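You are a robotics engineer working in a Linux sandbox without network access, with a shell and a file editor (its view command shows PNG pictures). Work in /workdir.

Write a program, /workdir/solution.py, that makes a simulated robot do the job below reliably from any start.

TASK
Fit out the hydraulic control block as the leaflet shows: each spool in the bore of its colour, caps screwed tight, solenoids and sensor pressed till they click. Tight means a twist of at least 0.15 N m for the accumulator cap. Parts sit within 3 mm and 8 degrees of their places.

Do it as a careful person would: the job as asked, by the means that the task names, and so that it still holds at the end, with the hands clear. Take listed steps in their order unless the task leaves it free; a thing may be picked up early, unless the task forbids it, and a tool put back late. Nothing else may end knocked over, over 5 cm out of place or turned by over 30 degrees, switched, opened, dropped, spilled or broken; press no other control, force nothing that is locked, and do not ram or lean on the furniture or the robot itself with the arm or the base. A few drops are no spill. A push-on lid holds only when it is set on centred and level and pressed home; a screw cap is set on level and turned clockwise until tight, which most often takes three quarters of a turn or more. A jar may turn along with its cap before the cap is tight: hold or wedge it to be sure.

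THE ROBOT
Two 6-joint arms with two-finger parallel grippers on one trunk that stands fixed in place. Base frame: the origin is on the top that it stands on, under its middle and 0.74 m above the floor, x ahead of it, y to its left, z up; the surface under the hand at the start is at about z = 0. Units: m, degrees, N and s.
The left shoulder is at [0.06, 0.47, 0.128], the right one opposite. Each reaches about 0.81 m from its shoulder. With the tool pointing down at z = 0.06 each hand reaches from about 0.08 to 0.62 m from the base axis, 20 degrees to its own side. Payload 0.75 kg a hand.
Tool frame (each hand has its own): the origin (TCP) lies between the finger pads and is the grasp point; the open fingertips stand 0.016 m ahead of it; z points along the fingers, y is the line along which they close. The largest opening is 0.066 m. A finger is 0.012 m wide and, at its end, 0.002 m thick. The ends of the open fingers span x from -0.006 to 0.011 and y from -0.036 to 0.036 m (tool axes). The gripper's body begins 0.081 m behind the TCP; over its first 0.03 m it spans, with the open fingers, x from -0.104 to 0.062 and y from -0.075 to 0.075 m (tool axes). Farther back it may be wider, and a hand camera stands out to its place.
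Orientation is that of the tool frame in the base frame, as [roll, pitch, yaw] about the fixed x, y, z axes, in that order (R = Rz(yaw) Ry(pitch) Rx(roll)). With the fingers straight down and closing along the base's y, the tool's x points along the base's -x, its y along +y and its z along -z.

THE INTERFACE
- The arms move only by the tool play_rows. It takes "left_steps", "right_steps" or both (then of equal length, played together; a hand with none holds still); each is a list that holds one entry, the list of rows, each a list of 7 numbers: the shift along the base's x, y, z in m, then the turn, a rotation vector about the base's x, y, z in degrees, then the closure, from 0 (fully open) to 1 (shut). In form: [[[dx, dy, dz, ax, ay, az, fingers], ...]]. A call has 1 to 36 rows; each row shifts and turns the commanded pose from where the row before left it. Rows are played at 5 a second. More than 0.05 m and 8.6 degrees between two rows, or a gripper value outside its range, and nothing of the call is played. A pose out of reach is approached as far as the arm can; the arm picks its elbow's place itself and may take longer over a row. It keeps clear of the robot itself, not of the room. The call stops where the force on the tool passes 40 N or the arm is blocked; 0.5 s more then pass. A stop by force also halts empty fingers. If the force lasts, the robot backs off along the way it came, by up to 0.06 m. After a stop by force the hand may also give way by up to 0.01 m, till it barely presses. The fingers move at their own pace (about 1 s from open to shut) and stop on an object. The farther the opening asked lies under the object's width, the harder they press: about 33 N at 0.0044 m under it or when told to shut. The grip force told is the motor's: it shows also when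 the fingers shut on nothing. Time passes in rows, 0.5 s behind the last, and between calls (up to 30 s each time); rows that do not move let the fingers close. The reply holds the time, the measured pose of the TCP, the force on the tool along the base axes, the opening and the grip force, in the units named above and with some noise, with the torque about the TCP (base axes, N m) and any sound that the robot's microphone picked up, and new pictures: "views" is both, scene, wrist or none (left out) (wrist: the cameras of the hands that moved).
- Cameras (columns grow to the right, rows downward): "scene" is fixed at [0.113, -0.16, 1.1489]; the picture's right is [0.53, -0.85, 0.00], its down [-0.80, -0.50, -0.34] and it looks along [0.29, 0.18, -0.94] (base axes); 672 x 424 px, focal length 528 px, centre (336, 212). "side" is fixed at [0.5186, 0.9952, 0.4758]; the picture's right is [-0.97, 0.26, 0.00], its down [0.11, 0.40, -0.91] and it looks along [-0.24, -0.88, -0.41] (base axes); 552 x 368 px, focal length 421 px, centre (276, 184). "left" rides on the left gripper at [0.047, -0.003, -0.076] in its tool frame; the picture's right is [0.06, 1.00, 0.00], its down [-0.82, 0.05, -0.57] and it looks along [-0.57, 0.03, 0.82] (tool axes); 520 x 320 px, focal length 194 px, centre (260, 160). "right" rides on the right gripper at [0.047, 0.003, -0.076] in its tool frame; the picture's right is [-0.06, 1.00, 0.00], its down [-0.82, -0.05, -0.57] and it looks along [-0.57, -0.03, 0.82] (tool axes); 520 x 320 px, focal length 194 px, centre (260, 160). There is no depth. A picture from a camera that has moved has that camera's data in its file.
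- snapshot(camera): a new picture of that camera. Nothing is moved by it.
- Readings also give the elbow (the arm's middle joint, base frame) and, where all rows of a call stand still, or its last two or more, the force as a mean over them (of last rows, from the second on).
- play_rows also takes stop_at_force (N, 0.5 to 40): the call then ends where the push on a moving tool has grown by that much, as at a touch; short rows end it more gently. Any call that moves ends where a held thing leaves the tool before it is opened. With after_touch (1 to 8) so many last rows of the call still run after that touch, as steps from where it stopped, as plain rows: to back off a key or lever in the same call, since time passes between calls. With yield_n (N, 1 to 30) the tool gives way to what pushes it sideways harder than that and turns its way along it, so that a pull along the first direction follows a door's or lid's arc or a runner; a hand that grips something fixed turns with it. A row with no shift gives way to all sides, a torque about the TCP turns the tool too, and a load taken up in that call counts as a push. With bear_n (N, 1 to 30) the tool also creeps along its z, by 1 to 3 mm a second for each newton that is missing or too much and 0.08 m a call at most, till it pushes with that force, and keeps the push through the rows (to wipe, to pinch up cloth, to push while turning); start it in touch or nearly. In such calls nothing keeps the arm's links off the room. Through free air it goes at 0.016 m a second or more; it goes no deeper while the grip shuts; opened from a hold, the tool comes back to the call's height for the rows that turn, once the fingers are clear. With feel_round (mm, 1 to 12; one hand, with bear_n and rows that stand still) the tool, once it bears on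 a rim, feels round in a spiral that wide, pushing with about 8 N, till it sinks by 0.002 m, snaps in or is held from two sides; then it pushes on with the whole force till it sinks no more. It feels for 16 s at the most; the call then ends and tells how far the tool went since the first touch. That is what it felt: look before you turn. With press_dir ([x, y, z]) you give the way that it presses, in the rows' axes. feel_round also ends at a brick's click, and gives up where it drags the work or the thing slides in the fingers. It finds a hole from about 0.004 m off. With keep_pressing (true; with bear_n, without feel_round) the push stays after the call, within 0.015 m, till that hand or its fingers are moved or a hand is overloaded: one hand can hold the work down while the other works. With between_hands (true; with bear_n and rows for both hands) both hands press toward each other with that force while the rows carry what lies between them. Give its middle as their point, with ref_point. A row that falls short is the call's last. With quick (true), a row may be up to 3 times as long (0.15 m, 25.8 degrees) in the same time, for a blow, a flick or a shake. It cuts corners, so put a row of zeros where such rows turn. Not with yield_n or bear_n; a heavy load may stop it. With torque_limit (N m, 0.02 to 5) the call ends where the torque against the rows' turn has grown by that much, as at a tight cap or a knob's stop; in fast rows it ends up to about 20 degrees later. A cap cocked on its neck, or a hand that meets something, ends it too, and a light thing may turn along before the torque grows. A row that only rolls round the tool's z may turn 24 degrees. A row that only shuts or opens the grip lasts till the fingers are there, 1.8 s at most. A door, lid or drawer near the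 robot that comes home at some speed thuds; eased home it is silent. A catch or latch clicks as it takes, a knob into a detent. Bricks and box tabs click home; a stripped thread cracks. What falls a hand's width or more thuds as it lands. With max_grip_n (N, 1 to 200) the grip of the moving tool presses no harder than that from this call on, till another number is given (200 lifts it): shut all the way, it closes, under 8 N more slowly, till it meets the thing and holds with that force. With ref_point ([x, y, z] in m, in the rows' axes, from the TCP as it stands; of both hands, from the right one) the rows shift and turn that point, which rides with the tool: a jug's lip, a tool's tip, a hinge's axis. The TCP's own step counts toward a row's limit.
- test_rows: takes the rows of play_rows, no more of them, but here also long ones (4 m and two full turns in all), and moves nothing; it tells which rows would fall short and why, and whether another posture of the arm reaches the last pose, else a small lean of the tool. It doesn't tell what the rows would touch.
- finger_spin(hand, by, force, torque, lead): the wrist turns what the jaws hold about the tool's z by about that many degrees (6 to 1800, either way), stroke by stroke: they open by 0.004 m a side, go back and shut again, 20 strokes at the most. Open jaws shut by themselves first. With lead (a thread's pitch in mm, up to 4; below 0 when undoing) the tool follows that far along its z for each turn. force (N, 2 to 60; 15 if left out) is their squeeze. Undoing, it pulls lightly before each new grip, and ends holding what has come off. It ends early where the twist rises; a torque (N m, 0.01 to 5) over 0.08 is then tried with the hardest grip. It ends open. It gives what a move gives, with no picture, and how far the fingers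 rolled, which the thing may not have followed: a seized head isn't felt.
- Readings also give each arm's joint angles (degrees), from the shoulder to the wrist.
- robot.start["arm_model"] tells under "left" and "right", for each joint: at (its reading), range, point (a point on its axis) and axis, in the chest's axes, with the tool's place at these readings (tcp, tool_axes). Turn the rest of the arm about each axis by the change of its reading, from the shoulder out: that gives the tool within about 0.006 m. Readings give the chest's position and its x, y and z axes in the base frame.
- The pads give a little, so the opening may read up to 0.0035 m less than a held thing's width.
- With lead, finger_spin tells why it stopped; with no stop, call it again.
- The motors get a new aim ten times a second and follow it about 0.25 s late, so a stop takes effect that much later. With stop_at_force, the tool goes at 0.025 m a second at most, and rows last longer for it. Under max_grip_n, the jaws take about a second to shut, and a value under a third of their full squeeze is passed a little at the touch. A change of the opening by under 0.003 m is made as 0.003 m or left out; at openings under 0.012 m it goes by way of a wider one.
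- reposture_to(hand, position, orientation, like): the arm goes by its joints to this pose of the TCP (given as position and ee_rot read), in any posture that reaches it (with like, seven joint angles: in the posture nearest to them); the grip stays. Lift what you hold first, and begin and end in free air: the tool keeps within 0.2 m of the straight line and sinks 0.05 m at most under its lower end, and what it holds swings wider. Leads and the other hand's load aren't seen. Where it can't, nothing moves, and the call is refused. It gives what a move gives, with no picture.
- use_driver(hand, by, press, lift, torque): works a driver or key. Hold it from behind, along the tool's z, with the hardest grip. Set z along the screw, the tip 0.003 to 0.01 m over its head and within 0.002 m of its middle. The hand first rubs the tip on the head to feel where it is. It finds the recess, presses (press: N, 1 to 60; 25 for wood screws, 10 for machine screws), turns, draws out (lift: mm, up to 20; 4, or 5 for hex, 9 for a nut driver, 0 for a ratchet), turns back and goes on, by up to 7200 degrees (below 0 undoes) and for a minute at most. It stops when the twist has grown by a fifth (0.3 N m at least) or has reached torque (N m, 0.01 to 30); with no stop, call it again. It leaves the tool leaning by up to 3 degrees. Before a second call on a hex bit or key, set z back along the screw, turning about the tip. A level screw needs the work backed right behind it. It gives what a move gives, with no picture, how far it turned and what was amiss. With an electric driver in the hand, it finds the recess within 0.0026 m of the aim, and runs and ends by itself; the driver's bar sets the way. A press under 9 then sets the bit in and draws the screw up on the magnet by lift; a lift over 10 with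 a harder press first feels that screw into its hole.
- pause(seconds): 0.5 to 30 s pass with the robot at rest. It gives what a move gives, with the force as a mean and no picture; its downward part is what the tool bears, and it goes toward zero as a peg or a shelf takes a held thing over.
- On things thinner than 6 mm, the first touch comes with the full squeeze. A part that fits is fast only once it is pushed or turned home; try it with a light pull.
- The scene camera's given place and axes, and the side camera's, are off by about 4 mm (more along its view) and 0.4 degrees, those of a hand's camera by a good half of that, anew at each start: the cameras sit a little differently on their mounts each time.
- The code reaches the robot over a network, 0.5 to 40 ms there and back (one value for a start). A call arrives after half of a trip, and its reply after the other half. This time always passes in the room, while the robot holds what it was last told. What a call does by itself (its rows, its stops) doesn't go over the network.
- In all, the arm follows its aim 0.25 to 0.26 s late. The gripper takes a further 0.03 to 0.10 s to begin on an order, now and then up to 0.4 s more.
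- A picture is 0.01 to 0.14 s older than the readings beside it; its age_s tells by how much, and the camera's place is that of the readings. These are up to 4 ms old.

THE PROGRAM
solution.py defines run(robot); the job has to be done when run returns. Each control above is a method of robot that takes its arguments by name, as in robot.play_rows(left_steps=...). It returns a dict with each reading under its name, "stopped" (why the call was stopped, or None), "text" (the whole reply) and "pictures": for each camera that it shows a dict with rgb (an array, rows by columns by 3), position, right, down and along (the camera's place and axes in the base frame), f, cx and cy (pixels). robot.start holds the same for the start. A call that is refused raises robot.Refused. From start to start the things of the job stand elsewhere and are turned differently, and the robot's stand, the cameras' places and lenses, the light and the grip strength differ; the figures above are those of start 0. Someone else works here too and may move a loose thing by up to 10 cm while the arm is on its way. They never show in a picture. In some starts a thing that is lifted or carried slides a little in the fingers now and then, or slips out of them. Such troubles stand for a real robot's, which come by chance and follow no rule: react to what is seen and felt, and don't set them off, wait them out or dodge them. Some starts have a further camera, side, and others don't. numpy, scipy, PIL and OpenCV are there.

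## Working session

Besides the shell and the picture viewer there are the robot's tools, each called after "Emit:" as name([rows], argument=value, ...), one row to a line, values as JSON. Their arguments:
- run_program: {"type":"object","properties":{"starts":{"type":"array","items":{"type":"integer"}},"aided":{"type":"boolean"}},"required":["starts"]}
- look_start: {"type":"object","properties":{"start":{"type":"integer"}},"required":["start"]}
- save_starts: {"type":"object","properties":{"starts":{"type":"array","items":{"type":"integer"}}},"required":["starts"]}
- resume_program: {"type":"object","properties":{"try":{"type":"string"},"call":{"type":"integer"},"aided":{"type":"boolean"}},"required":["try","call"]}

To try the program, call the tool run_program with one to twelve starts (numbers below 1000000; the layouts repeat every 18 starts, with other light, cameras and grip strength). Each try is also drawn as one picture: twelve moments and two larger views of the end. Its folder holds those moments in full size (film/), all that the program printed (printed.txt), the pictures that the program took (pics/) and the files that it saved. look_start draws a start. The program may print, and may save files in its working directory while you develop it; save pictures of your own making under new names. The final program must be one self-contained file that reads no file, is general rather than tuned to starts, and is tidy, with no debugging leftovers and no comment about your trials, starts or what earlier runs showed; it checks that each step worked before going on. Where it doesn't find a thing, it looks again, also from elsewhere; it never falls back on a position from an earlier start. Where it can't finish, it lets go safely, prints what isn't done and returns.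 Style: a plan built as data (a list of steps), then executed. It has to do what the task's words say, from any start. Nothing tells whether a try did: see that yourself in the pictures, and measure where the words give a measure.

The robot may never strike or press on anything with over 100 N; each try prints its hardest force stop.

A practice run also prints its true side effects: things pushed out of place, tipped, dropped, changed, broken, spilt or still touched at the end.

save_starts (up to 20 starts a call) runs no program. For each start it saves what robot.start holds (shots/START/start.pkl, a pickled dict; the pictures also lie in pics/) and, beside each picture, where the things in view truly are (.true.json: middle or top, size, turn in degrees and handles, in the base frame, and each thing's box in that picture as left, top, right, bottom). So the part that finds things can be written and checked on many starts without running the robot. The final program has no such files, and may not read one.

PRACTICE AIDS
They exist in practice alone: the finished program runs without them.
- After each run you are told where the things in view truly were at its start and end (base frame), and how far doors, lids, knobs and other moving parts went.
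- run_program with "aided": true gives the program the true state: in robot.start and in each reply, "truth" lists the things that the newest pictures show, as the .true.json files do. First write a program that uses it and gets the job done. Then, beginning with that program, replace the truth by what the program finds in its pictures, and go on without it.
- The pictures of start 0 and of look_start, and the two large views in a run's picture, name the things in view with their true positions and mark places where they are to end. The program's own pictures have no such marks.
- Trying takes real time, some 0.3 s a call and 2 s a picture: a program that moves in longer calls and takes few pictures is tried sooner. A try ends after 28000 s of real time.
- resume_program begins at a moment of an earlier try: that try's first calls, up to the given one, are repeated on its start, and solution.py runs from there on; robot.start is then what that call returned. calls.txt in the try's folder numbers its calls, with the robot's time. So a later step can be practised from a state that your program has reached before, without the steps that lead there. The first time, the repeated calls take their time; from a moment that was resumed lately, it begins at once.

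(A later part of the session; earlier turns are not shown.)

```bash
cd /workdir && cat src/d_arm.py src/e_parts.py
```

```text
# ---------------------------------------------------------------- the arms

OPENING = 66 * MM
ROW_SHIFT, ROW_TURN, MOST_ROWS = 0.045, 8 * DEG, 36
FOOT_ZONE = 0.2, 0.16  # radius and height round an arm's foot, where the robot may refuse a posture
STIFFNESS = np.array([200, 190, 300, 100, 200, 6.4])  # of the joints, in N m per radian


class Trouble(Exception):
    """Something didn't go as it should."""


class NoWay(Trouble):
    """An arm has no free way to where it should go."""


def closure_for(gap):
    return float(np.clip(1 - gap / OPENING, 0, 1))


def ramp(start, end, step=0.3 * DEG):
    return list(np.linspace(start, end, int(np.abs(end - start).max() / step) + 2)[1:])


class Link:
    """The robot, its newest reply and the sounds that it has heard."""

    def __init__(self, robot):
        self.robot, self.reply, self.heard = robot, robot.start, ""

    def call(self, control, **arguments):
        try:
            reply = getattr(self.robot, control)(**arguments)
        except self.robot.Refused as refusal:
            raise Trouble(f"{control} was refused: {refusal}") from None
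        if "left_position" in reply:
            self.reply = reply
        self.heard += str(reply.get("heard", ""))
        return reply


class Arm:
    """One arm, moved by its true poses. Joint angles are always those that the motors read.

    `command` is the pose that the motors were last told, or None where a stop has left it unknown.
    `load` is the part that the hand has taken, in the tool frame."""

    def __init__(self, link, hand):
        self.link, self.hand = link, hand
        start = link.reply
        self.kinematics = Kinematics(start["arm_model"][hand], start["chest position"])
        self.calibration = Calibration(self.kinematics, self.reading, View.of(start["pictures"][hand]))
        self.command, self.closure, self.load = None, 0.0, None

    def read(self, name):
        return self.link.reply[f"{self.hand}_{name}"]

    @property
    def reading(self):
        return np.array(self.read("position")), Rotation.from_euler("xyz", self.read("ee_rot"), True).as_matrix()

    @property
    def joints(self):
        return self.kinematics.inverse(*self.reading)

    @property
    def pose(self):
        return self.calibration.tool(self.joints)

    @property
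    def gap(self):
        return self.read("finger_gap")

    @property
    def twist(self):
        return abs(self.read("ft_torque") @ self.reading[1][:, 2])

    def place(self, point, q=None):
        """Where a point of the tool frame is."""
        position, axes = self.calibration.tool(self.joints if q is None else q)
        return position + axes @ point

    def holds(self, kind):
        return self.closure == 1 and -4 * MM < self.gap - kind.width < 1.5 * MM

    def radius(self, point):
        return np.hypot(*(point - self.kinematics.shoulder)[:2])

    def solve(self, position, axes, nearest=FOOT_ZONE[0]):
        """Joint angles for a true pose that the arm takes with ease, or None."""
        q = self.calibration.joints(position, axes)
        low, high = np.array([[-60, -60, 26, -110, 12, -165], [72, 66, 160, 110, 120, 165]]) * DEG
        if q is None or (q < low).any() or (q > high).any():
            return None
        _, wrist, tool, _ = self.kinematics.chain(q)
        return q if self.radius(wrist) > 0.17 and (self.radius(tool) > nearest or tool[2] > FOOT_ZONE[1]) else None

    def line(self, start, end, step):
        """Joint angles along the straight line between two true poses, or None."""
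        turn = to_rotvec(end[1] @ start[1].T)
        count = int(max(np.linalg.norm(end[0] - start[0]) / step, np.linalg.norm(turn) / (150 * DEG * step))) + 1
        path = [self.calibration.joints(start[0] + (end[0] - start[0]) * t, from_rotvec(turn * t) @ start[1])
                for t in np.arange(1, count + 1) / count]
        return None if any(q is None for q in path) else path

    def rows(self, path, stretch=1):
        """Rows that take the command through the given joint angles. They are rounded as the robot would round them."""
        rows = []
        for position, axes in map(self.kinematics.forward, path):
            shift, turn = position - self.command[0], to_rotvec(axes @ self.command[1].T)
            count = int(max(np.linalg.norm(shift) / ROW_SHIFT, np.linalg.norm(turn) / ROW_TURN) / stretch) + 1
            shift, turn = np.round(shift / count, 4), np.round(turn / count / DEG, 2)
            rows += [[*shift.tolist(), *turn.tolist(), self.closure]] * count
            self.command = self.command[0] + count * shift, from_rotvec(count * turn * DEG) @ self.command[1]
        return rows

    def play(self, rows, **options):
        """Plays rows and tells whether they ran to their end."""
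        for first in range(0, len(rows), MOST_ROWS):
            reply = self.link.call("play_rows", **{f"{self.hand}_steps": [rows[first:first + MOST_ROWS]]}, **options)
            if reply["stopped"] or any("out of reach" in key for key in reply):
                self.command = None
                return False
        return True

    def still(self, count=1):
        return [[0.0] * 6 + [self.closure]] * count

    def lag(self, q, way):
        """How far the joints stay beyond their command after moving up (way 1) or down (-1), or at rest (0)."""
        _, wrist, position, _ = self.kinematics.chain(q)
        inner, outer = self.radius(wrist), self.radius(position)
        sag = [0, 2.6 * inner + 0.85 * outer - 0.3, 0.42,
               -0.5 * np.sin(q[3]) * np.sin(q[4]) * np.sin(q[1] + q[2]), 0.65 * (outer - inner), 0]
        friction = [0.17, 0.25 + 1.7 * inner, 0.47, 0.15, 0.3, 0.15]
        return (np.array(sag) - way * np.array(friction)) * DEG

    def leading(self, path):
        """Commands that run ahead of a path by the joints' lag, and one that then holds its end."""
        commands, last, way = [], self.joints, np.zeros(6)
        for q in path:
            moves = np.abs(q - last) > 0.06 * DEG
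            way, last = np.where(moves, np.sign(q - last), way), np.where(moves, q, last)
            commands.append(q - self.lag(q, way))
        return commands + [commands[-1], path[-1] - self.lag(path[-1], 0)]

    def follow(self, path):
        """Goes through joint angles, and slows down before the end so as not to swing past it."""
        if self.command is None:
            self.take_command()
        *_, before, end = self.joints, *path
        halvings = np.arange(1, np.log2(max(np.abs(end - before).max() / (0.07 * DEG), 1)) / 1.3)
        path = [*path[:-1], *(end + (before - end) * 0.4 ** k for k in halvings), end]
        if not self.play(self.rows(self.leading(path))):
            reason = self.link.reply["stopped"]
            raise Trouble(f"the {self.hand} arm was {reason}") if reason else NoWay(f"the {self.hand} arm fell short")

    def admits(self, path):
        """Asks the robot whether the hand may come from above and go through these joint angles."""
        if self.command is None:
            self.take_command()
        command, above = self.command, self.raised(path[0], 0.2)[-1]
        rows = self.rows(self.leading([*np.linspace(self.joints, above, 6)[1:], *path]), 10)
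        self.command = command
        return not any("fall short" in key for key in self.link.call("test_rows", **{f"{self.hand}_steps": [rows]}))

    def glide(self, start, end, step=6 * MM):
        """Follows the straight line between two true poses."""
        path = self.line(start, end, step)
        if path is None:
            raise Trouble(f"the {self.hand} arm can't reach that far")
        self.follow(path)

    def swung(self, q, point, height):
        """The posture in which the shoulder alone has brought a point of the tool frame to a height, and that point."""
        for _ in range(3):
            place = self.place(point, q)
            q = q + np.eye(6)[1] * (place[2] - height) / self.radius(place)
        return q, place

    def swing(self, point, height):
        """Moves the shoulder alone, which keeps the other joints just where their friction holds them."""
        self.follow(ramp(self.joints, self.swung(self.joints, point, height)[0]))

    def press(self, q, point, force):
        """Goes to a posture in which a point of the tool frame touches something, and pushes it straight down."""
        levers = np.array([self.place(point, q + step) - self.place(point, q) for step in np.eye(6) * MM])[:, 2] / MM
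        self.follow(ramp(self.joints, q) + ramp(q, q - force * levers / STIFFNESS))

    def rolled(self, q, angle):
        """The posture with the tool rolled to this angle, which grows clockwise as the wrist sees it."""
        return np.r_[q[:5], angle * self.kinematics.signs[5]]

    def centre(self, point, target):
        """Nudges the wrist till a swing of the shoulder would bring a point of the tool frame to the target."""
        for _ in range(4):
            q = self.joints
            place, *beside = (self.swung(q + step, point, target[2])[1][:2] for step in (0, *np.eye(6)[3:5] * DEG))
            if np.linalg.norm(place - target[:2]) < 0.5 * MM:
                break
            turns = np.linalg.solve((beside - place).T, target[:2] - place)
            self.follow([q + np.clip(turns, -2, 2) @ np.eye(6)[3:5] * DEG * 0.85])

    def back_off(self, shift):
        """Shifts the tool from wherever it is commanded to."""
        self.play([[*(shift / 4).tolist(), 0.0, 0.0, 0.0, self.closure]] * 4)
        self.command = None

    def take_command(self):
        """Holds the present pose by an absolute order, so that the command is known again."""
        position, axes = self.kinematics.forward(self.joints - self.lag(self.joints, 0))
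        position, angles = position.round(4), Rotation.from_matrix(axes).as_euler("xyz", True).round(1)
        self.link.call("reposture_to", hand=self.hand, position=position.tolist(), orientation=angles.tolist(),
                       like=list(self.read("joint angles")))
        self.command = position, Rotation.from_euler("xyz", angles, True).as_matrix()

    def room(self, q, shape, solids, enough=0.04):
        """The room left around the hand, shaped as given, and the forearm."""
        elbow, wrist, position, axes = self.calibration.chain(q)
        links = np.vstack([np.linspace(elbow, wrist, 8), np.linspace(wrist, position - 0.145 * axes[:, 2], 3)])
        return min(room_for(shape[0] @ axes.T + position, shape[1], solids, enough),
                   room_for(links, np.full(len(links), 40 * MM), solids, enough))

    def raised(self, q, height):
        """A way up from a posture until the TCP is that high, drawn in where the reach demands it."""
        position, axes = self.calibration.tool(q)
        if position[2] >= height:
            return [q]
        inward = unit((self.kinematics.shoulder - position) * [1, 1, 0])
        for pull in np.arange(0, 0.16, 0.03):
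            top = position + UP * (height - position[2]) + pull * inward
            if self.solve(top, axes) is not None:
                return [q] + (self.line((position, axes), (top, axes), 0.025) or [])
        return [q]

    def route(self, goal, shape, solids, margin):
        """The lowest free way from here to the goal that crosses over all that may lie on the bench, or None."""
        start = self.joints
        ends = [min(margin, room - 0.3 * abs(room) - MM) for room in (self.room(q, shape, solids) for q in (start, goal))]
        for height in (0.09, 0.11, 0.13, 0.15, 0.17, 0.2, 0.24, 0.28, 0.33):
            up, down = self.raised(start, height), self.raised(goal, height)[::-1]
            count = int(np.max(np.abs(down[0] - up[-1]) / [4, 4, 5, 7, 7, 7]) / DEG) + 1
            across = np.linspace(up[-1], down[0], 2 * count + 1)
            legs = (across, solids + [CLUTTER], margin), (up[1:], solids, ends[0]), (down[:-1], solids, ends[1])
            if all(self.room(q, shape, near, margin) >= least for leg, near, least in legs for q in leg):
                return up[1:] + list(across[2::2]) + down[1:]
        return None

    def grip(self, gap, **options):
        if closure_for(gap) != self.closure:
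            self.closure = closure_for(gap)
            self.play(self.still(2), **options)

    def look(self):
        reply = self.link.call("snapshot", camera=self.hand)
        view = View.of(reply["pictures"][self.hand])
        view.hand, view.joints, view.gap = self.hand, self.joints, self.gap
        return self.calibration.prepare(view)

    def aim(self, point, azimuth, tilt, distance, row=70):
        """The tool pose that shows a point at the given row of the picture's middle column."""
        axes = tool_axes(azimuth, tilt)
        offset, camera = self.calibration.camera(np.zeros(3), axes)
        return point - distance * camera @ unit([0, (row - 160) / 194, 1]) - offset, axes

# ---------------------------------------------------------------- the parts

@dataclass(frozen=True)
class Kind:
    """A turned part. Its sections, from the foot that goes into the bore, are (length, radius, colour) in mm.

    `grip` is how far over the foot the fingertips take it and `entry` how deep they may put it in. One that stays in
    sight ends `seat` deep. `ends` is the colour of its end faces, and one that `lies` is no good at standing."""
    name: str
    grip: float
    entry: float
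    sections: tuple
    seat: float = None
    ends: str = None
    lies: bool = False

    @cached_property
    def steps(self):
        """Where the sections begin and end, from the middle."""
        ends = np.cumsum([0] + [s[0] for s in self.sections]) * MM
        return ends - ends[-1] / 2

    @cached_property
    def radii(self):
        return np.array([s[1] for s in self.sections]) * MM

    @property
    def length(self):
        return 2 * self.steps[-1]

    @property
    def radius(self):
        return self.radii.max()

    @property
    def width(self):
        """The width between the fingertips."""
        return 2 * self.radii[np.searchsorted(self.steps, self.grip - self.length / 2) - 1]

    @property
    def colours(self):
        return [section[2] for section in self.sections] + [self.ends] * (self.ends is not None)

    @property
    def reversible(self):
        return len(self.sections) == 1

    @property
    def resting_axes(self):
        """The ways it can stand, and ways it can lie."""
        standing = [UP] + [-UP] * (not self.reversible)
        return standing, [heading(a) for a in np.arange(0, 180 * len(standing), 22.5) * DEG]


KINDS = {kind.name: kind for kind in (
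    Kind("accumulator spring", 13.5 * MM, 10 * MM, ((22, 10, "orange"),)),
    Kind("piston", 11 * MM, 9 * MM, ((16, 11.5, "steel"),), ends="white"),
    Kind("cap", 11.5 * MM, 2 * MM, ((6, 11, "steel"), (13.3, 15, "grey"), (0.7, 14.3, "grey")), seat=6.5 * MM, ends="pale"),
    Kind("valve spring", 12.5 * MM, 10 * MM, ((20, 7, "wire"),)),
    *(Kind(f"{colour} spool", 18 * MM, 11 * MM, ((34, 7.5, colour),)) for colour in COLOURS),
    Kind("solenoid", 25 * MM, 7 * MM, ((9.5, 7.5, "steel"), (29, 14, "gold"), (5, 13.5, "black"), (9.5, 6, "black")),
         seat=8 * MM, lies=True),
    Kind("strainer", 22 * MM, 11 * MM, ((23, 9.5, "mesh"), (13, 9.5, "white")), seat=22 * MM),
    Kind("sensor", 26 * MM, 13 * MM, ((14, 4.75, "gold"), (5, 9.5, "gold"), (15, 8.5, "teal"), (7, 6, "teal")),
         seat=14 * MM, lies=True))}


def frame_about(axis):
    """Some axes whose z is the given one; unless that is upright, their y is level."""
    y = unit(np.cross(UP, axis) if abs(axis[2]) < 0.99 else np.cross(axis, [1.0, 0, 0]))
    return np.stack([np.cross(y, axis), y, axis], 1)


@dataclass(eq=False)
class Part:
    """A part at a place. Its axis points from its foot to its head."""
    kind: Kind
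    centre: np.ndarray
    axis: np.ndarray

    @classmethod
    def resting(cls, kind, x, y, axis, ground=0.0):
        part = cls(kind, np.array([x, y, 0.0]), np.asarray(axis, float))
        part.centre[2] = ground + part.depth(part.axis[2])
        return part

    @classmethod
    def entered(cls, kind, mouth, depth):
        return cls(kind, mouth + UP * (kind.length / 2 - depth), UP)

    def depth(self, rise):
        """How far the part reaches below its middle when its axis rises by this much."""
        rise = np.asarray(rise)[..., None]
        ends = np.maximum(-rise * self.kind.steps[:-1], -rise * self.kind.steps[1:])
        return (ends + self.kind.radii * np.sqrt(np.maximum(1 - rise ** 2, 0))).max(-1)

    def point(self, height):
        """The point of the axis at a height over the foot."""
        return self.centre + (height - self.kind.length / 2) * self.axis

    def moved(self, position, axes):
        """The part in the base frame, if it is given in a frame with this pose."""
        return Part(self.kind, position + axes @ self.centre, axes @ self.axis)

    def seen_from(self, position, axes):
        return Part(self.kind, (self.centre - position) @ axes, self.axis @ axes)

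    def solids(self):
        steps, axes = self.kind.steps, frame_about(self.axis)
        return [Solid(self.centre + self.axis * (a + b) / 2, axes, np.array([r, r, (b - a) / 2]), r)
                for a, b, r in zip(steps, steps[1:], self.kind.radii)]

    def meets(self, other):
        """Whether the other part's middle lies in this one, so that both can only be one and the same."""
        return min(solid.distance(other.centre) for solid in self.solids()) < 0.5 * other.kind.radius

    def rims(self):
        """Points round the ends of the sections."""
        ring = np.array([heading(a) for a in np.arange(0, 360, 45) * DEG])
        return np.vstack([(ring * s.half[0] + end * s.half * UP) @ s.axes.T + s.centre for s in self.solids() for end in (-1, 1)])

    def cast(self, origin, rays, swell=0.0):
        """How many ray lengths away each ray meets the part (inf if it doesn't), on which section, and if on an end."""
        start = origin - self.centre
        z0, dz = start @ self.axis, rays @ self.axis + 1e-12
        a, b = (rays * rays).sum(-1) - dz * dz + 1e-12, rays @ start - z0 * dz
        steps, radii = self.kind.steps[:, None], self.kind.radii[:, None] + swell
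        square = b * b - a * (start @ start - z0 * z0 - radii ** 2)
        root, low, high = np.sqrt(np.maximum(square, 0)), (steps[:-1] - swell - z0) / dz, (steps[1:] + swell - z0) / dz
        wall, end = (-b - root) / a, np.minimum(low, high)
        enter, leave = np.maximum(wall, end), np.minimum((-b + root) / a, np.maximum(low, high))
        enter = np.where((square > 0) & (enter < leave), enter, np.inf)
        section = enter.argmin(0)
        return enter.min(0), section, (end > wall)[section, np.arange(len(rays))]
```

```bash
cd /workdir && cat src/f_colour.py src/g_bench.py src/h_find.py
```

```text
# ---------------------------------------------------------------- colours

BENCH_RGB = np.array([112.0, 124.0, 119.0])
LABELS = ("hidden", "bench", "tray", "white", "grey", "rough", "black", "red", "orange", "gold", "green", "teal", "blue")
HIDDEN, BENCH, TRAY, WHITE, GREY, ROUGH, BLACK = range(7)
# For each vivid colour: the range of its hue in degrees and the least strength of its tint.
HUES = {"red": (-14, 25, 80), "orange": (-50, -14, 100), "gold": (-105, -50, 100), "green": (-158, -115, 75),
        "teal": (-200, -158, 75), "blue": (80, 140, 75)}


def shades(rgb):
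    """Red and blue against green in thousandths, and the log of the brightness against the bench's."""
    total = rgb.sum(-1) + 30
    return (1000 * (rgb[..., 0] - rgb[..., 1]) / total, 1000 * (rgb[..., 2] - rgb[..., 1]) / total,
            np.log(total / float(BENCH_RGB.sum() + 30)))


def bench_colour(view):
    """The bench's colour in this picture, or None if little of it shows."""
    rows, columns = view.rgb.shape[:2]
    pixels = np.stack(np.meshgrid(np.arange(0, columns, 4), np.arange(0, rows, 4)), -1).reshape(-1, 2)
    x, y, _ = view.on_plane(pixels, 0).T
    rgb = sample(view.rgb, pixels)[view.sees(pixels) & (np.abs(x - 0.3) < 0.35) & (np.abs(y) < 0.62)].astype(float)
    red, blue, light = shades(rgb)
    rgb = rgb[(red < -12) & (red > -80) & (np.abs(blue + 15) < 40) & (light > -0.8)]
    return np.median(rgb, 0) if len(rgb) >= 100 else None


def colour_cast(views):
    """The bench's colour as one camera shows it."""
    colours = [colour for colour in map(bench_colour, views) if colour is not None]
    return np.median(colours, 0) if colours else BENCH_RGB


def roughness(rgb):
    """How much fine detail each pixel has around it, such as the turns of a spring."""
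    grey = cv2.cvtColor(rgb, cv2.COLOR_RGB2GRAY)
    smooth = cv2.medianBlur(grey, 5)
    return cv2.GaussianBlur(cv2.absdiff(grey, smooth) / (smooth + np.float32(30)), (0, 0), 1.2)


def label_pixels(view, cast):
    """Gives each pixel of the view one of the LABELS."""
    own = bench_colour(view)
    level = BENCH_RGB.sum() / (cast if own is None else own).sum()
    balance = np.float32(BENCH_RGB / cast * cast.sum() / BENCH_RGB.sum())
    rgb = cv2.GaussianBlur(view.rgb.astype(np.float32), (0, 0), 0.6)
    unclipped = np.clip((252 - rgb.max(-1, keepdims=True)) / 17, 0, 1)
    red, blue, light = shades(rgb * (1 + (balance - 1) * unclipped) * np.float32(level))
    free = np.ones(light.shape, bool) if view.free is None else view.free
    neutral = 0.6 * (red + 31) + 0.8 * (blue + 13)
    benchlike = (free & (np.hypot(red + 31, blue + 13) < 14)).astype(np.float32)
    around = cv2.blur(light * benchlike, (31, 31)) / (cv2.blur(benchlike, (31, 31)) + 0.01)
    labels = np.full(light.shape, BENCH, np.uint8)
    labels[(neutral > 16) | (np.abs(light - around) > 0.27) | (light > 0.55)] = GREY
    labels[(labels == GREY) & (light > 0.35)] = WHITE
    labels[(labels == GREY) & (light - around < -0.4)] = BLACK
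    labels[(red > -14) & (blue < -17) & (light > -0.5)] = TRAY
    labels[roughness(view.rgb) > np.where(labels <= TRAY, 0.06, 0.04)] = ROUGH
    tint, hue = np.hypot(red + 12, blue + 12), np.degrees(np.arctan2(blue, red))
    for name, (low, high, least) in HUES.items():
        labels[(tint > least) & ((hue - low) % 360 < high - low)] = LABELS.index(name)
    view.labels = labels * free
    return view

# ---------------------------------------------------------------- the furniture

TRAY_HALF, TRAY_TOP = np.array([88, 117]) * MM, 12 * MM


def plane_grid(xs, ys, height):
    return np.stack([*np.meshgrid(xs, ys, indexing="ij"), np.full((len(xs), len(ys)), height)], -1)


def label_votes(views, points):
    """For each point of a grid, how strongly the views show each label there. Near views count more."""
    votes = np.zeros((points[..., 0].size, len(LABELS)), np.float32)
    for view in views:
        labels = sample(view.labels, view.project(points), cv2.INTER_NEAREST, cv2.BORDER_CONSTANT)
        votes[np.arange(len(votes)), labels.ravel()] += 0.25 ** 2 / ((points - view.position) ** 2).sum(-1).ravel()
    votes[:, HIDDEN] = 0.02
    return votes.reshape(*points.shape[:-1], -1)


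def patches(mask, width, points):
    """The grid points of each patch of the mask that is at least so many cells wide, the largest first."""
    count, index = cv2.connectedComponents(cv2.morphologyEx(mask.astype(np.uint8), cv2.MORPH_OPEN, np.ones((width, width))))
    return sorted((points[index == i] for i in range(1, count)), key=len, reverse=True)


def leaflet_solid(x, y, yaw, width):
    """The leaflet, which leans back from the middle of its lower edge."""
    axes, half = rot_z(yaw) @ rot_y(30 * DEG), np.array([0.04, width / 2, 0.16])
    return Solid(np.array([x, y, 0]) + axes @ (half * [1, 0, 1]), axes, half)


def find_trays(views, block):
    """The two trays, which lie square beside the block."""
    step = 1.5 * MM
    local = plane_grid(np.arange(-0.2, 0.2, step), np.arange(-0.52, 0.52, step), TRAY_TOP)
    votes = label_votes(views, on_block(block, local))
    share = (votes[..., TRAY] - votes[..., BENCH]) / votes.sum(-1)
    fit = cv2.blur(share, tuple(np.round(2 * TRAY_HALF[::-1] / step).astype(int) | 1))
    best = [np.where(side * local[..., 1] > 0.2, fit, -1).argmax() for side in (1, -1)]
    return [Solid.standing(*on_block(block, local.reshape(-1, 3)[i])[:2], block[2], TRAY_HALF, TRAY_TOP)
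            for i in best if fit.flat[i] > 0.3]


def find_backdrop(views, block):
    """The leaflet with the wall behind it, and the bins, as far as they show."""
    points = plane_grid(np.arange(0.1, 0.42, 3 * MM) + block[0], np.arange(-0.75, 0.75, 3 * MM), 0)
    votes = label_votes(views, points)
    votes[..., BENCH] *= 3
    labels, solids = votes.argmax(-1), []
    for patch in patches(labels > BLACK, 14, points):
        low, high = patch.min(0) - 0.01, patch.max(0) + 0.01
        solids.append(Solid.standing(*(low + high)[:2] / 2, 0, (high - low)[:2] / 2, 0.085))
    paper = (labels > BENCH) & (labels <= BLACK) & (np.abs(points[..., 1] - block[1]) < 0.42) & (points[..., 0] < block[0] + 0.35)
    for patch in patches(paper, 14, points)[:1]:
        ys = np.unique(patch[:, 1])
        front = np.array([patch[patch[:, 1] == y, 0].min() for y in ys])
        half = len(ys) // 2
        slope = np.median((front[-half:] - front[:half]) / (ys[-half:] - ys[:half]))
        x = np.median(front - slope * (ys - ys.mean()))
        solids += [leaflet_solid(x - 2 * MM, ys.mean(), -np.arctan(slope), np.ptp(ys) + 0.02),
                   Solid.standing(x + 0.3, 0, 0, (0.1, 1), 0.6)]
    return solids


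def block_solids(block):
    """The block, the clamps and the plate of its fixture."""
    return [Solid.standing(*block, BLOCK_HALF, BLOCK_TOP), Solid.standing(*block, BLOCK_HALF + 11 * MM, 28 * MM),
            Solid.standing(*block, BLOCK_HALF + (15 * MM, 17 * MM), 10 * MM)]


def robot_solids(shoulders):
    """The trunk and the feet of the arms."""
    solids = [Solid.standing(0, 0, 0, (0.05, 0.05), 0.05, 0.05), Solid.standing(0, 0, 0, (0.03, 0.03), 1.0, 0.03)]
    for x, y, _ in shoulders:
        solids += [Solid.standing(x, y, 0, (0.112, 0.112), 0.02, 0.1), Solid.standing(x, y, 0, (0.07, 0.07), 0.16, 0.07)]
    return solids

# ---------------------------------------------------------------- finding parts

# How much each label speaks for a surface of a colour.
MATCH = {
    "red": dict(red=1, orange=0.3, grey=0.2, rough=0.2, black=0.3),
    "orange": dict(orange=1, red=0.3, gold=0.3, grey=0.3, rough=0.4, black=0.6, bench=-0.6),
    "gold": dict(gold=1, orange=0.5, white=0.3, grey=0.3, rough=0.2, black=0.3),
    "green": dict(green=1, teal=0.2, grey=0.2, rough=0.2, black=0.3),
    "teal": dict(teal=1, green=0.2, grey=0.2, rough=0.2, black=0.3),
    "blue": dict(blue=1, grey=0.2, rough=0.2, black=0.3),
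    "wire": dict(white=0, grey=0.4, rough=1, black=0.7, bench=-0.4),
    "steel": dict(white=0.3, grey=0.8, rough=0.8, black=0.9, bench=-0.4),
    "mesh": dict(white=0.7, grey=1, rough=0.9, black=0.9, bench=-0.5),
    "white": dict(white=1, grey=0.5, rough=0.3),
    "grey": dict(white=0, grey=1, rough=0.5, black=0.9),
    "pale": dict(white=0.75, grey=1, rough=0.5, black=0.9),
    "black": dict(grey=0.6, rough=0.5, black=1, bench=-0.8),
    "glare": dict.fromkeys(LABELS[WHITE:], 0.8)}
MATCH = {colour: np.float32([row.get(label, {"hidden": 0, "bench": -1}.get(label, -0.3)) for label in LABELS])
         for colour, row in MATCH.items()}


def hide_furniture(view, tall, trays, fitted=()):
    """Leaves labels only where loose parts can show; the trays count as bench."""
    labels, on_tray = view.labels, covered(view, [replace(tray, half=tray.half + 2 * MM) for tray in trays])
    labels[on_tray & (labels == WHITE)] = HIDDEN
    labels[on_tray & (labels == TRAY)] = BENCH
    labels[labels == TRAY] = GREY
    labels[covered(view, [replace(solid, half=solid.half + MM) for solid in tall])] = HIDDEN
    for part in fitted:
        hide_part(view, part)
    return view


def hide_all_but_top(view, block, fitted):
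    """Leaves labels only for what lies on the block. That shows by its edges, as the top is smooth but for bores and rings."""
    for part in fitted:
        hide_part(view, part)
    rows, columns = view.labels.shape
    spots = view.on_plane(np.stack(np.meshgrid(np.arange(columns), np.arange(rows)), -1), BLOCK_TOP)
    local = (spots - [*block[:2], 0]) @ rot_z(block[2])
    top = (np.abs(local[..., :2]) < BLOCK_HALF - 2.5 * MM).all(-1) & (view.labels != HIDDEN)
    plain = top & (clearance(~view.free) > 4)
    for name, (*_, mouth) in LAYOUT.items():
        radius = np.linalg.norm(local - BORES[name], axis=-1)
        plain &= (radius > mouth * MM + 0.5 * MM) & ((np.abs(radius - RING_RADIUS) > 2.5 * MM) | (name not in COLOURS))
    plain = clearance(~plain) > 2.5
    image = cv2.GaussianBlur(np.log(view.rgb.astype(np.float32) + 25), (0, 0), 0.8)
    slope = np.hypot(*np.gradient(image, axis=(0, 1))).max(-1)
    edges = plain & (slope > max(0.035, 4.5 * np.median(np.r_[slope[plain], 0])))
    edges &= cv2.blur(edges.astype(np.float32), (7, 7)) > 0.2
    reach = 20 * MM * view.f / np.maximum((spots - view.position) @ view.axes[:, 2], 0.05)
    thing = clearance(clearance(edges) > reach) > reach
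    thing = top & (clearance(clearance(~thing) > reach / 6) <= reach / 6)
    view.labels = np.where(thing, np.where(view.labels < WHITE, GREY, view.labels), plain * BENCH).astype(np.uint8)
    return view


class Template:
    """Points of a part and of a rim around it, with what the labels of some views count for there."""

    def __init__(self, part, views, fineness=11):
        self.part, self.probes, kind = part, [], part.kind
        step = np.sqrt(2 * kind.radius * kind.length) / fineness
        count = int((np.hypot(kind.length / 2, kind.radius) + 5 * MM) / step)
        square = plane_grid(*[np.arange(-count, count + 1) * step] * 2, 0).reshape(-1, 3) @ rot_z(0.5)
        sides = np.array([MATCH[section[2]] for section in kind.sections])
        ends = sides if kind.ends is None else np.array([MATCH[kind.ends]] * len(sides))
        around = -np.maximum(np.maximum(sides, ends).max(0), 0) ** 2
        shares = np.array([min(1, 0.2 / np.linalg.norm(part.centre - view.position)) ** 2 for view in views])
        for view, share in zip(views, shares / shares.sum()):
            sight = part.centre - view.position
            rays = sight + square @ frame_about(unit(sight)).T
            far, section, on_end = part.cast(view.position, rays)
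            inner, outer = (part.cast(view.position, rays, swell)[0] for swell in (1 * MM, 4 * MM))
            face, rim = np.isfinite(far), np.isfinite(outer) & ~np.isfinite(inner)
            points = np.vstack([rays[face] * far[face, None], rays[rim] * (outer[rim, None] + 4 * MM / np.linalg.norm(sight))])
            worth = np.vstack([np.where(on_end[face, None], ends[section[face]], sides[section[face]]),
                               np.tile(around * 0.7 * face.sum() / max(rim.sum(), 1), (rim.sum(), 1))])
            self.probes.append((view, points - sight, worth, face.sum(), share * (step / MM) ** 2))
        self.area = sum(faces * weight for *_, faces, weight in self.probes)

    def scores(self, shifts, turns=None):
        """For each shift, with its turn about the middle: the area that fits, and the area that isn't hidden."""
        fitting, showing = 0.0, 0.0
        for view, points, worth, faces, weight in self.probes:
            points = points if turns is None else points @ turns.transpose(0, 2, 1)
            pixels = view.project(points + (self.part.centre + shifts)[:, None])
            labels = sample(view.labels, pixels, cv2.INTER_NEAREST, cv2.BORDER_CONSTANT)
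            fitting += weight * worth[np.arange(len(worth)), labels].sum(1)
            showing += weight * (labels[:, :faces] != HIDDEN).sum(1)
        return fitting, showing

    def score(self):
        fitting, showing = self.scores(np.zeros((1, 3)))
        return fitting[0], fitting[0] / (showing[0] + 0.1 * self.area)

    def worth(self, shifts, turns):
        return 60 * self.scores(shifts, turns)[0] / self.area


def still_there(part, view):
    """Whether a view shows the part at its place. Its ends may glare in any colour."""
    return max(Template(replace(part, kind=replace(part.kind, ends=ends)), [view]).score()[1] for ends in (None, "glare")) > 0.2


def clear_round(mouth, view):
    """Whether a view of the block's top shows nothing lying round a bore."""
    spots = plane_grid(*(np.arange(-0.03, 0.03, MM) + middle for middle in mouth[:2]), BLOCK_TOP)
    return (sample(view.labels, view.project(spots), cv2.INTER_NEAREST, cv2.BORDER_CONSTANT) > BENCH).sum() < 100


def refine(part, model, views, doubt, shift, turn):
    """The pose near the part's own at which its model fits the views best. `doubt` prices unlikely centres and axes."""
    rng = np.random.default_rng(0)
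    spread = np.diag(np.array([shift, shift, shift, turn, turn, turn]) ** 2)
    for number in range(9):
        if number % 3 == 0:
            template, mean = model(part, views), np.zeros(6)
        tries = rng.multivariate_normal(mean, spread, 160, method="eigh")
        turns = Rotation.from_rotvec(np.cross(template.part.axis, tries[:, 3:])).as_matrix()
        value = template.worth(tries[:, :3], turns) - doubt(template.part.centre + tries[:, :3], turns @ template.part.axis)
        best = tries[np.argsort(-value)[:24]]
        spread = 0.7 * (best - mean).T @ (best - mean) / len(best) + 0.2 * spread
        mean = best.mean(0)
        part = Part(part.kind, template.part.centre + mean[:3],
                    from_rotvec(np.cross(template.part.axis, mean[3:])) @ template.part.axis)
    return part


def surprise(miss, usual):
    """The price of a miss, which grows only slowly once it is far more than usual."""
    return 1.5 * np.log1p((miss / usual) ** 2)


def resting_doubt(part, trays):
    """Parts touch the ground and stand or lie flat, unless a tray bears them or they are partly in a bore."""
    ground = ground_under(part.centre)
    by_tray = any(tray.distance(part.centre * [1, 1, 0]) < part.kind.length / 2 for tray in trays)
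    low, high = (-0.7 * part.kind.length, 0) if ground else (0, TRAY_TOP)

    def doubt(centres, axes):
        gap, rise = centres[:, 2] - part.depth(axes[:, 2]) - ground, np.arcsin(np.clip(np.abs(axes[:, 2]), 0, 1))
        slant = np.minimum(rise, np.pi / 2 - rise)
        if ground or by_tray:
            return surprise(gap, 2 * MM) + 0.5 * surprise(slant, 4 * DEG) + ((gap - gap.clip(low, high)) / MM) ** 2
        return (gap / (1.5 * MM)) ** 2 + (slant / (3 * DEG)) ** 2

    return doubt


def best_views(views, point, most=5):
    """The nearest views that show a point, from unlike directions."""
    star = point + np.vstack([np.zeros(3), np.eye(3), -np.eye(3)]) * 8 * MM
    shown = {view: (sample(view.labels, view.project(star), cv2.INTER_NEAREST, cv2.BORDER_CONSTANT) != HIDDEN).mean()
             for view in views}
    chosen = []
    for view in sorted((v for v in views if shown[v] > 0.4), key=lambda v: np.linalg.norm(v.position - point) / shown[v]):
        if all(unit(view.position - point) @ unit(other.position - point) < np.cos(10 * DEG) for other in chosen):
            chosen.append(view)
    return chosen[:most]


def sightings(views, low, high, ground):
    """The points just over the ground where the views agree that a small thing is, with the labels that show there."""
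    points = plane_grid(*(np.arange(a - 0.05, b + 0.05, 2 * MM) for a, b in zip(low, high)), ground + 10 * MM)
    votes = cv2.GaussianBlur(label_votes(views, points), (0, 0), 1.5)
    share = votes[..., WHITE:].sum(-1) / (votes.sum(-1) + 0.1)
    fullness = cv2.GaussianBlur(share, (0, 0), 2)
    no_bench = cv2.morphologyEx(np.uint8(votes[..., BENCH] < 0.4 * votes.sum(-1)), cv2.MORPH_OPEN, np.ones((35, 35)))
    peaks = (share > 0.45) & (fullness == cv2.dilate(fullness, np.ones((9, 9)))) & ((no_bench == 0) | (ground > 0))
    peaks &= ((points[..., :2] > low) & (points[..., :2] < high)).all(-1)
    return list(zip(points[peaks], cv2.blur(votes, (7, 7))[peaks]))


def guesses(kind, point, views, trays):
    """The best fits of a kind near a point, standing and lying."""
    span = np.linspace(-1, 1, 9) * max(9 * MM, 0.35 * kind.length)
    shifts = plane_grid(span, span, 0).reshape(-1, 3)

    def placed(axis):
        part = Part.resting(kind, *point[:2], axis, ground_under(point))
        fitting, showing = Template(part, views, 7).scores(shifts)
        best = fitting.argmax()
        return fitting[best], fitting[best] / (showing[best] + 1), replace(part, centre=part.centre + shifts[best])

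    fits = [max(map(placed, axes), key=lambda fit: fit[0]) for axes in kind.resting_axes]
    return [refine(part, Template, views, resting_doubt(part, trays), 2 * MM, 8 * DEG)
            for fitting, share, part in fits if share > 0.15 and fitting > 0.75 * max(fit[0] for fit in fits)]


def hide_part(view, part):
    view.labels[covered(view, [replace(solid, half=solid.half + MM) for solid in part.solids()])] = HIDDEN


def find_parts(views, low, high, ground, trays, kinds):
    """The loose parts between two corners of the bench or of the block's top, each with the share of it that fits."""
    views = [replace(view, labels=view.labels.copy()) for view in views]
    templates = []
    for point, votes in sightings(views, low, high, ground):
        near = best_views(views, point)
        for kind in kinds if near else ():
            if np.max([MATCH[colour] for colour in kind.colours], 0)[WHITE:] @ votes[WHITE:] > 0.4 * votes[WHITE:].sum():
                templates += [Template(part, near) for part in guesses(kind, point, near, trays)]
    found = []
    while templates:
        scores = [template.score() for template in templates]
        likely = [1.2 if t.part.axis[2] > 0.95 and not t.part.kind.lies else 1 for t in templates]
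        best = int(np.argmax(np.multiply(likely, [max(share, 0) * fitting for fitting, share in scores])))
        part, share = templates.pop(best).part, scores[best][1]
        if share > 0.25:
            part = which_way(part, best_views(views, part.centre), trays)
            found.append((part, share))
            for view in views:
                hide_part(view, part)
            templates = [template for template in templates if not part.meets(template.part)]
    return found


def edge_points(part, eye):
    """Points on the edges of a part that show from a place, with the edges' directions there."""
    points, tangents, frame = [], [], frame_about(part.axis)
    sight = (eye - part.centre) @ frame
    for low, high, radius in zip(part.kind.steps, part.kind.steps[1:], part.kind.radii):
        ring = np.array([heading(a) for a in np.arange(0, 2 * np.pi, 1.2 * MM / radius)])
        for height in (low, high):
            points.append(radius * ring + height * UP)
            tangents.append(np.cross(UP, ring))
        grazing = np.arccos(min(radius / np.hypot(*sight[:2]), 1))
        for side in (-1, 1) if grazing else ():
            heights = np.arange(low + 0.6 * MM, high, 1.2 * MM)[:, None]
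            points.append(radius * heading(np.arctan2(sight[1], sight[0]) + side * grazing) + heights * UP)
            tangents.append(np.tile(UP, (len(heights), 1)))
    points, tangents = part.centre + np.vstack(points) @ frame.T, np.vstack(tangents) @ frame.T
    shows = part.cast(eye, points - eye, -0.1 * MM)[0] > 0.995
    return points[shows], tangents[shows]


class Edges:
    """The edges of a part in some views, with how sharply the pictures change across them nearby."""
    OFFSETS = np.arange(-14, 14.01, 0.25)

    def __init__(self, part, views):
        self.part, self.probes = part, []
        for view in views:
            points, tangents = edge_points(part, view.position)
            pixels = view.project(points)
            along = view.project(points + MM * tangents) - pixels
            along /= np.linalg.norm(along, axis=1, keepdims=True) + 1e-9
            normals = along[:, ::-1] * [1, -1]
            lines = pixels[:, None] + self.OFFSETS[:, None] * normals[:, None]
            image = cv2.GaussianBlur(np.log(view.rgb.astype(np.float32) + 25), (0, 0), 0.6)
            change = sum(sample(image, lines + side * along[:, None] + step * normals[:, None]) * step
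                         for side in (-1, 0, 1) for step in (-0.6, 0.6))
            sharp = np.linalg.norm(change, axis=-1).astype(np.float32)
            sharp = (sharp / (cv2.dilate(sharp, np.ones((1, 17))) + 0.15)) ** 2
            self.probes.append((view, points - part.centre, pixels, normals, np.where(view.sees(lines), sharp, 0.3)))

    def worth(self, shifts, turns):
        """For each shift, with its turn about the middle, how well the edges fit, up to 100."""
        total = 0.0
        for view, points, pixels, normals, sharp in self.probes:
            moved = view.project(points @ turns.transpose(0, 2, 1) + (self.part.centre + shifts)[:, None])
            columns = (((moved - pixels) * normals).sum(-1) - self.OFFSETS[0]) / 0.25
            total += sample(sharp, np.stack([columns, np.broadcast_to(np.arange(len(points)), columns.shape)], -1)).mean(1)
        return 100 * total / len(self.probes)


def edge_fit(part, views, across=0.0, heights=(0.0,)):
    """How well a part's edges fit at best, within so far across and at these heights over its place, and that place."""
    span = np.linspace(-across, across, 2 * int(across / MM) + 1)
    shifts = np.vstack([plane_grid(span, span, height).reshape(-1, 3) for height in heights])
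    fit = Edges(part, views).worth(shifts, np.tile(np.eye(3), (len(shifts), 1, 1)))
    return fit.max(), replace(part, centre=part.centre + shifts[fit.argmax()])


def settle(part, views):
    """The pose that the edges show of a part on the block, however it lies near the given place, and how well they fit."""
    starts = (Part.resting(part.kind, *part.centre[:2], axis, BLOCK_TOP) for axes in part.kind.resting_axes for axis in axes)
    fits = sorted((edge_fit(start, views, 8 * MM, np.array([0, -3, -7]) * MM) for start in starts), key=lambda fit: -fit[0])
    doubt = resting_doubt(part, [])
    fits = [edge_fit(refine(start, Edges, views, doubt, MM, turn), views) for _, start in fits[:3] for turn in (3 * DEG, 12 * DEG)]
    return max(fits, key=lambda fit: fit[0] - doubt(fit[1].centre[None], fit[1].axis[None])[0])[::-1]


def polish(part, views, trays):
    """The pose of a resting part made exact by its edges."""
    resting = resting_doubt(part, trays)

    def doubt(centres, axes):
        return (resting(centres, axes) + (np.linalg.norm(centres - part.centre, axis=1) / (1.5 * MM)) ** 2
                + (np.linalg.norm(axes - part.axis, axis=1) / (5 * DEG)) ** 2)

    return refine(part, Edges, views, doubt, MM, 2.5 * DEG)


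def which_way(part, views, trays):
    """The part as it is or, where its colours can't tell and its edges speak for that, turned end for end."""
    ways = part, replace(part, axis=-part.axis)
    if part.kind.reversible or not views or Template(ways[1], views).score()[0] < 0.8 * Template(part, views).score()[0]:
        return part
    return max((polish(way, views, trays) for way in ways), key=lambda way: edge_fit(way, views)[0] + 2 * way.axis[2])


def measure_held(held, view, camera):
    """A held part's pose in the tool frame, where the camera has this place, and how well its edges fit.

    The picture tells little of its distance, so that stays as it was unless the part has plainly slid."""
    view, sight = replace(view, position=camera[0], axes=camera[1]), unit((held.centre - camera[0]) * [1, 0, 1])
    ways = np.array([np.cross([0, 1, 0], sight), [0, 1, 0], sight])
    spans = np.arange(-7, 7.1, 0.7) * MM, np.array([-0.5, 0, 0.5]) * MM, np.arange(-8, 8.1, 2) * MM, np.arange(-27, 28, 3) * DEG
    part = held
    for scale in (1, 0.3, 0.1):
        tries = np.stack(np.meshgrid(*spans), -1).reshape(-1, 4) * [scale, scale ** 0.5, scale, scale]
        shifts, turns = tries[:, :3] @ ways, Rotation.from_rotvec(tries[:, 3:] * [0, 1, 0]).as_matrix()
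        centres, axes, fit = part.centre + shifts, turns @ part.axis, Edges(part, [view]).worth(shifts, turns)
        across, _, along = np.abs((centres - held.centre) @ ways.T).T
        doubt = ((centres[:, 1] / (0.6 * MM)) ** 2 + 2 * surprise(across, 1.5 * MM) + (along / np.maximum(MM, 0.7 * across)) ** 2
                 + 2 * surprise(np.cross(held.axis, axes)[:, 1], 2 * DEG))
        best = np.argmax(fit - doubt)
        part = Part(held.kind, centres[best], axes[best])
    return part, fit[best]
```

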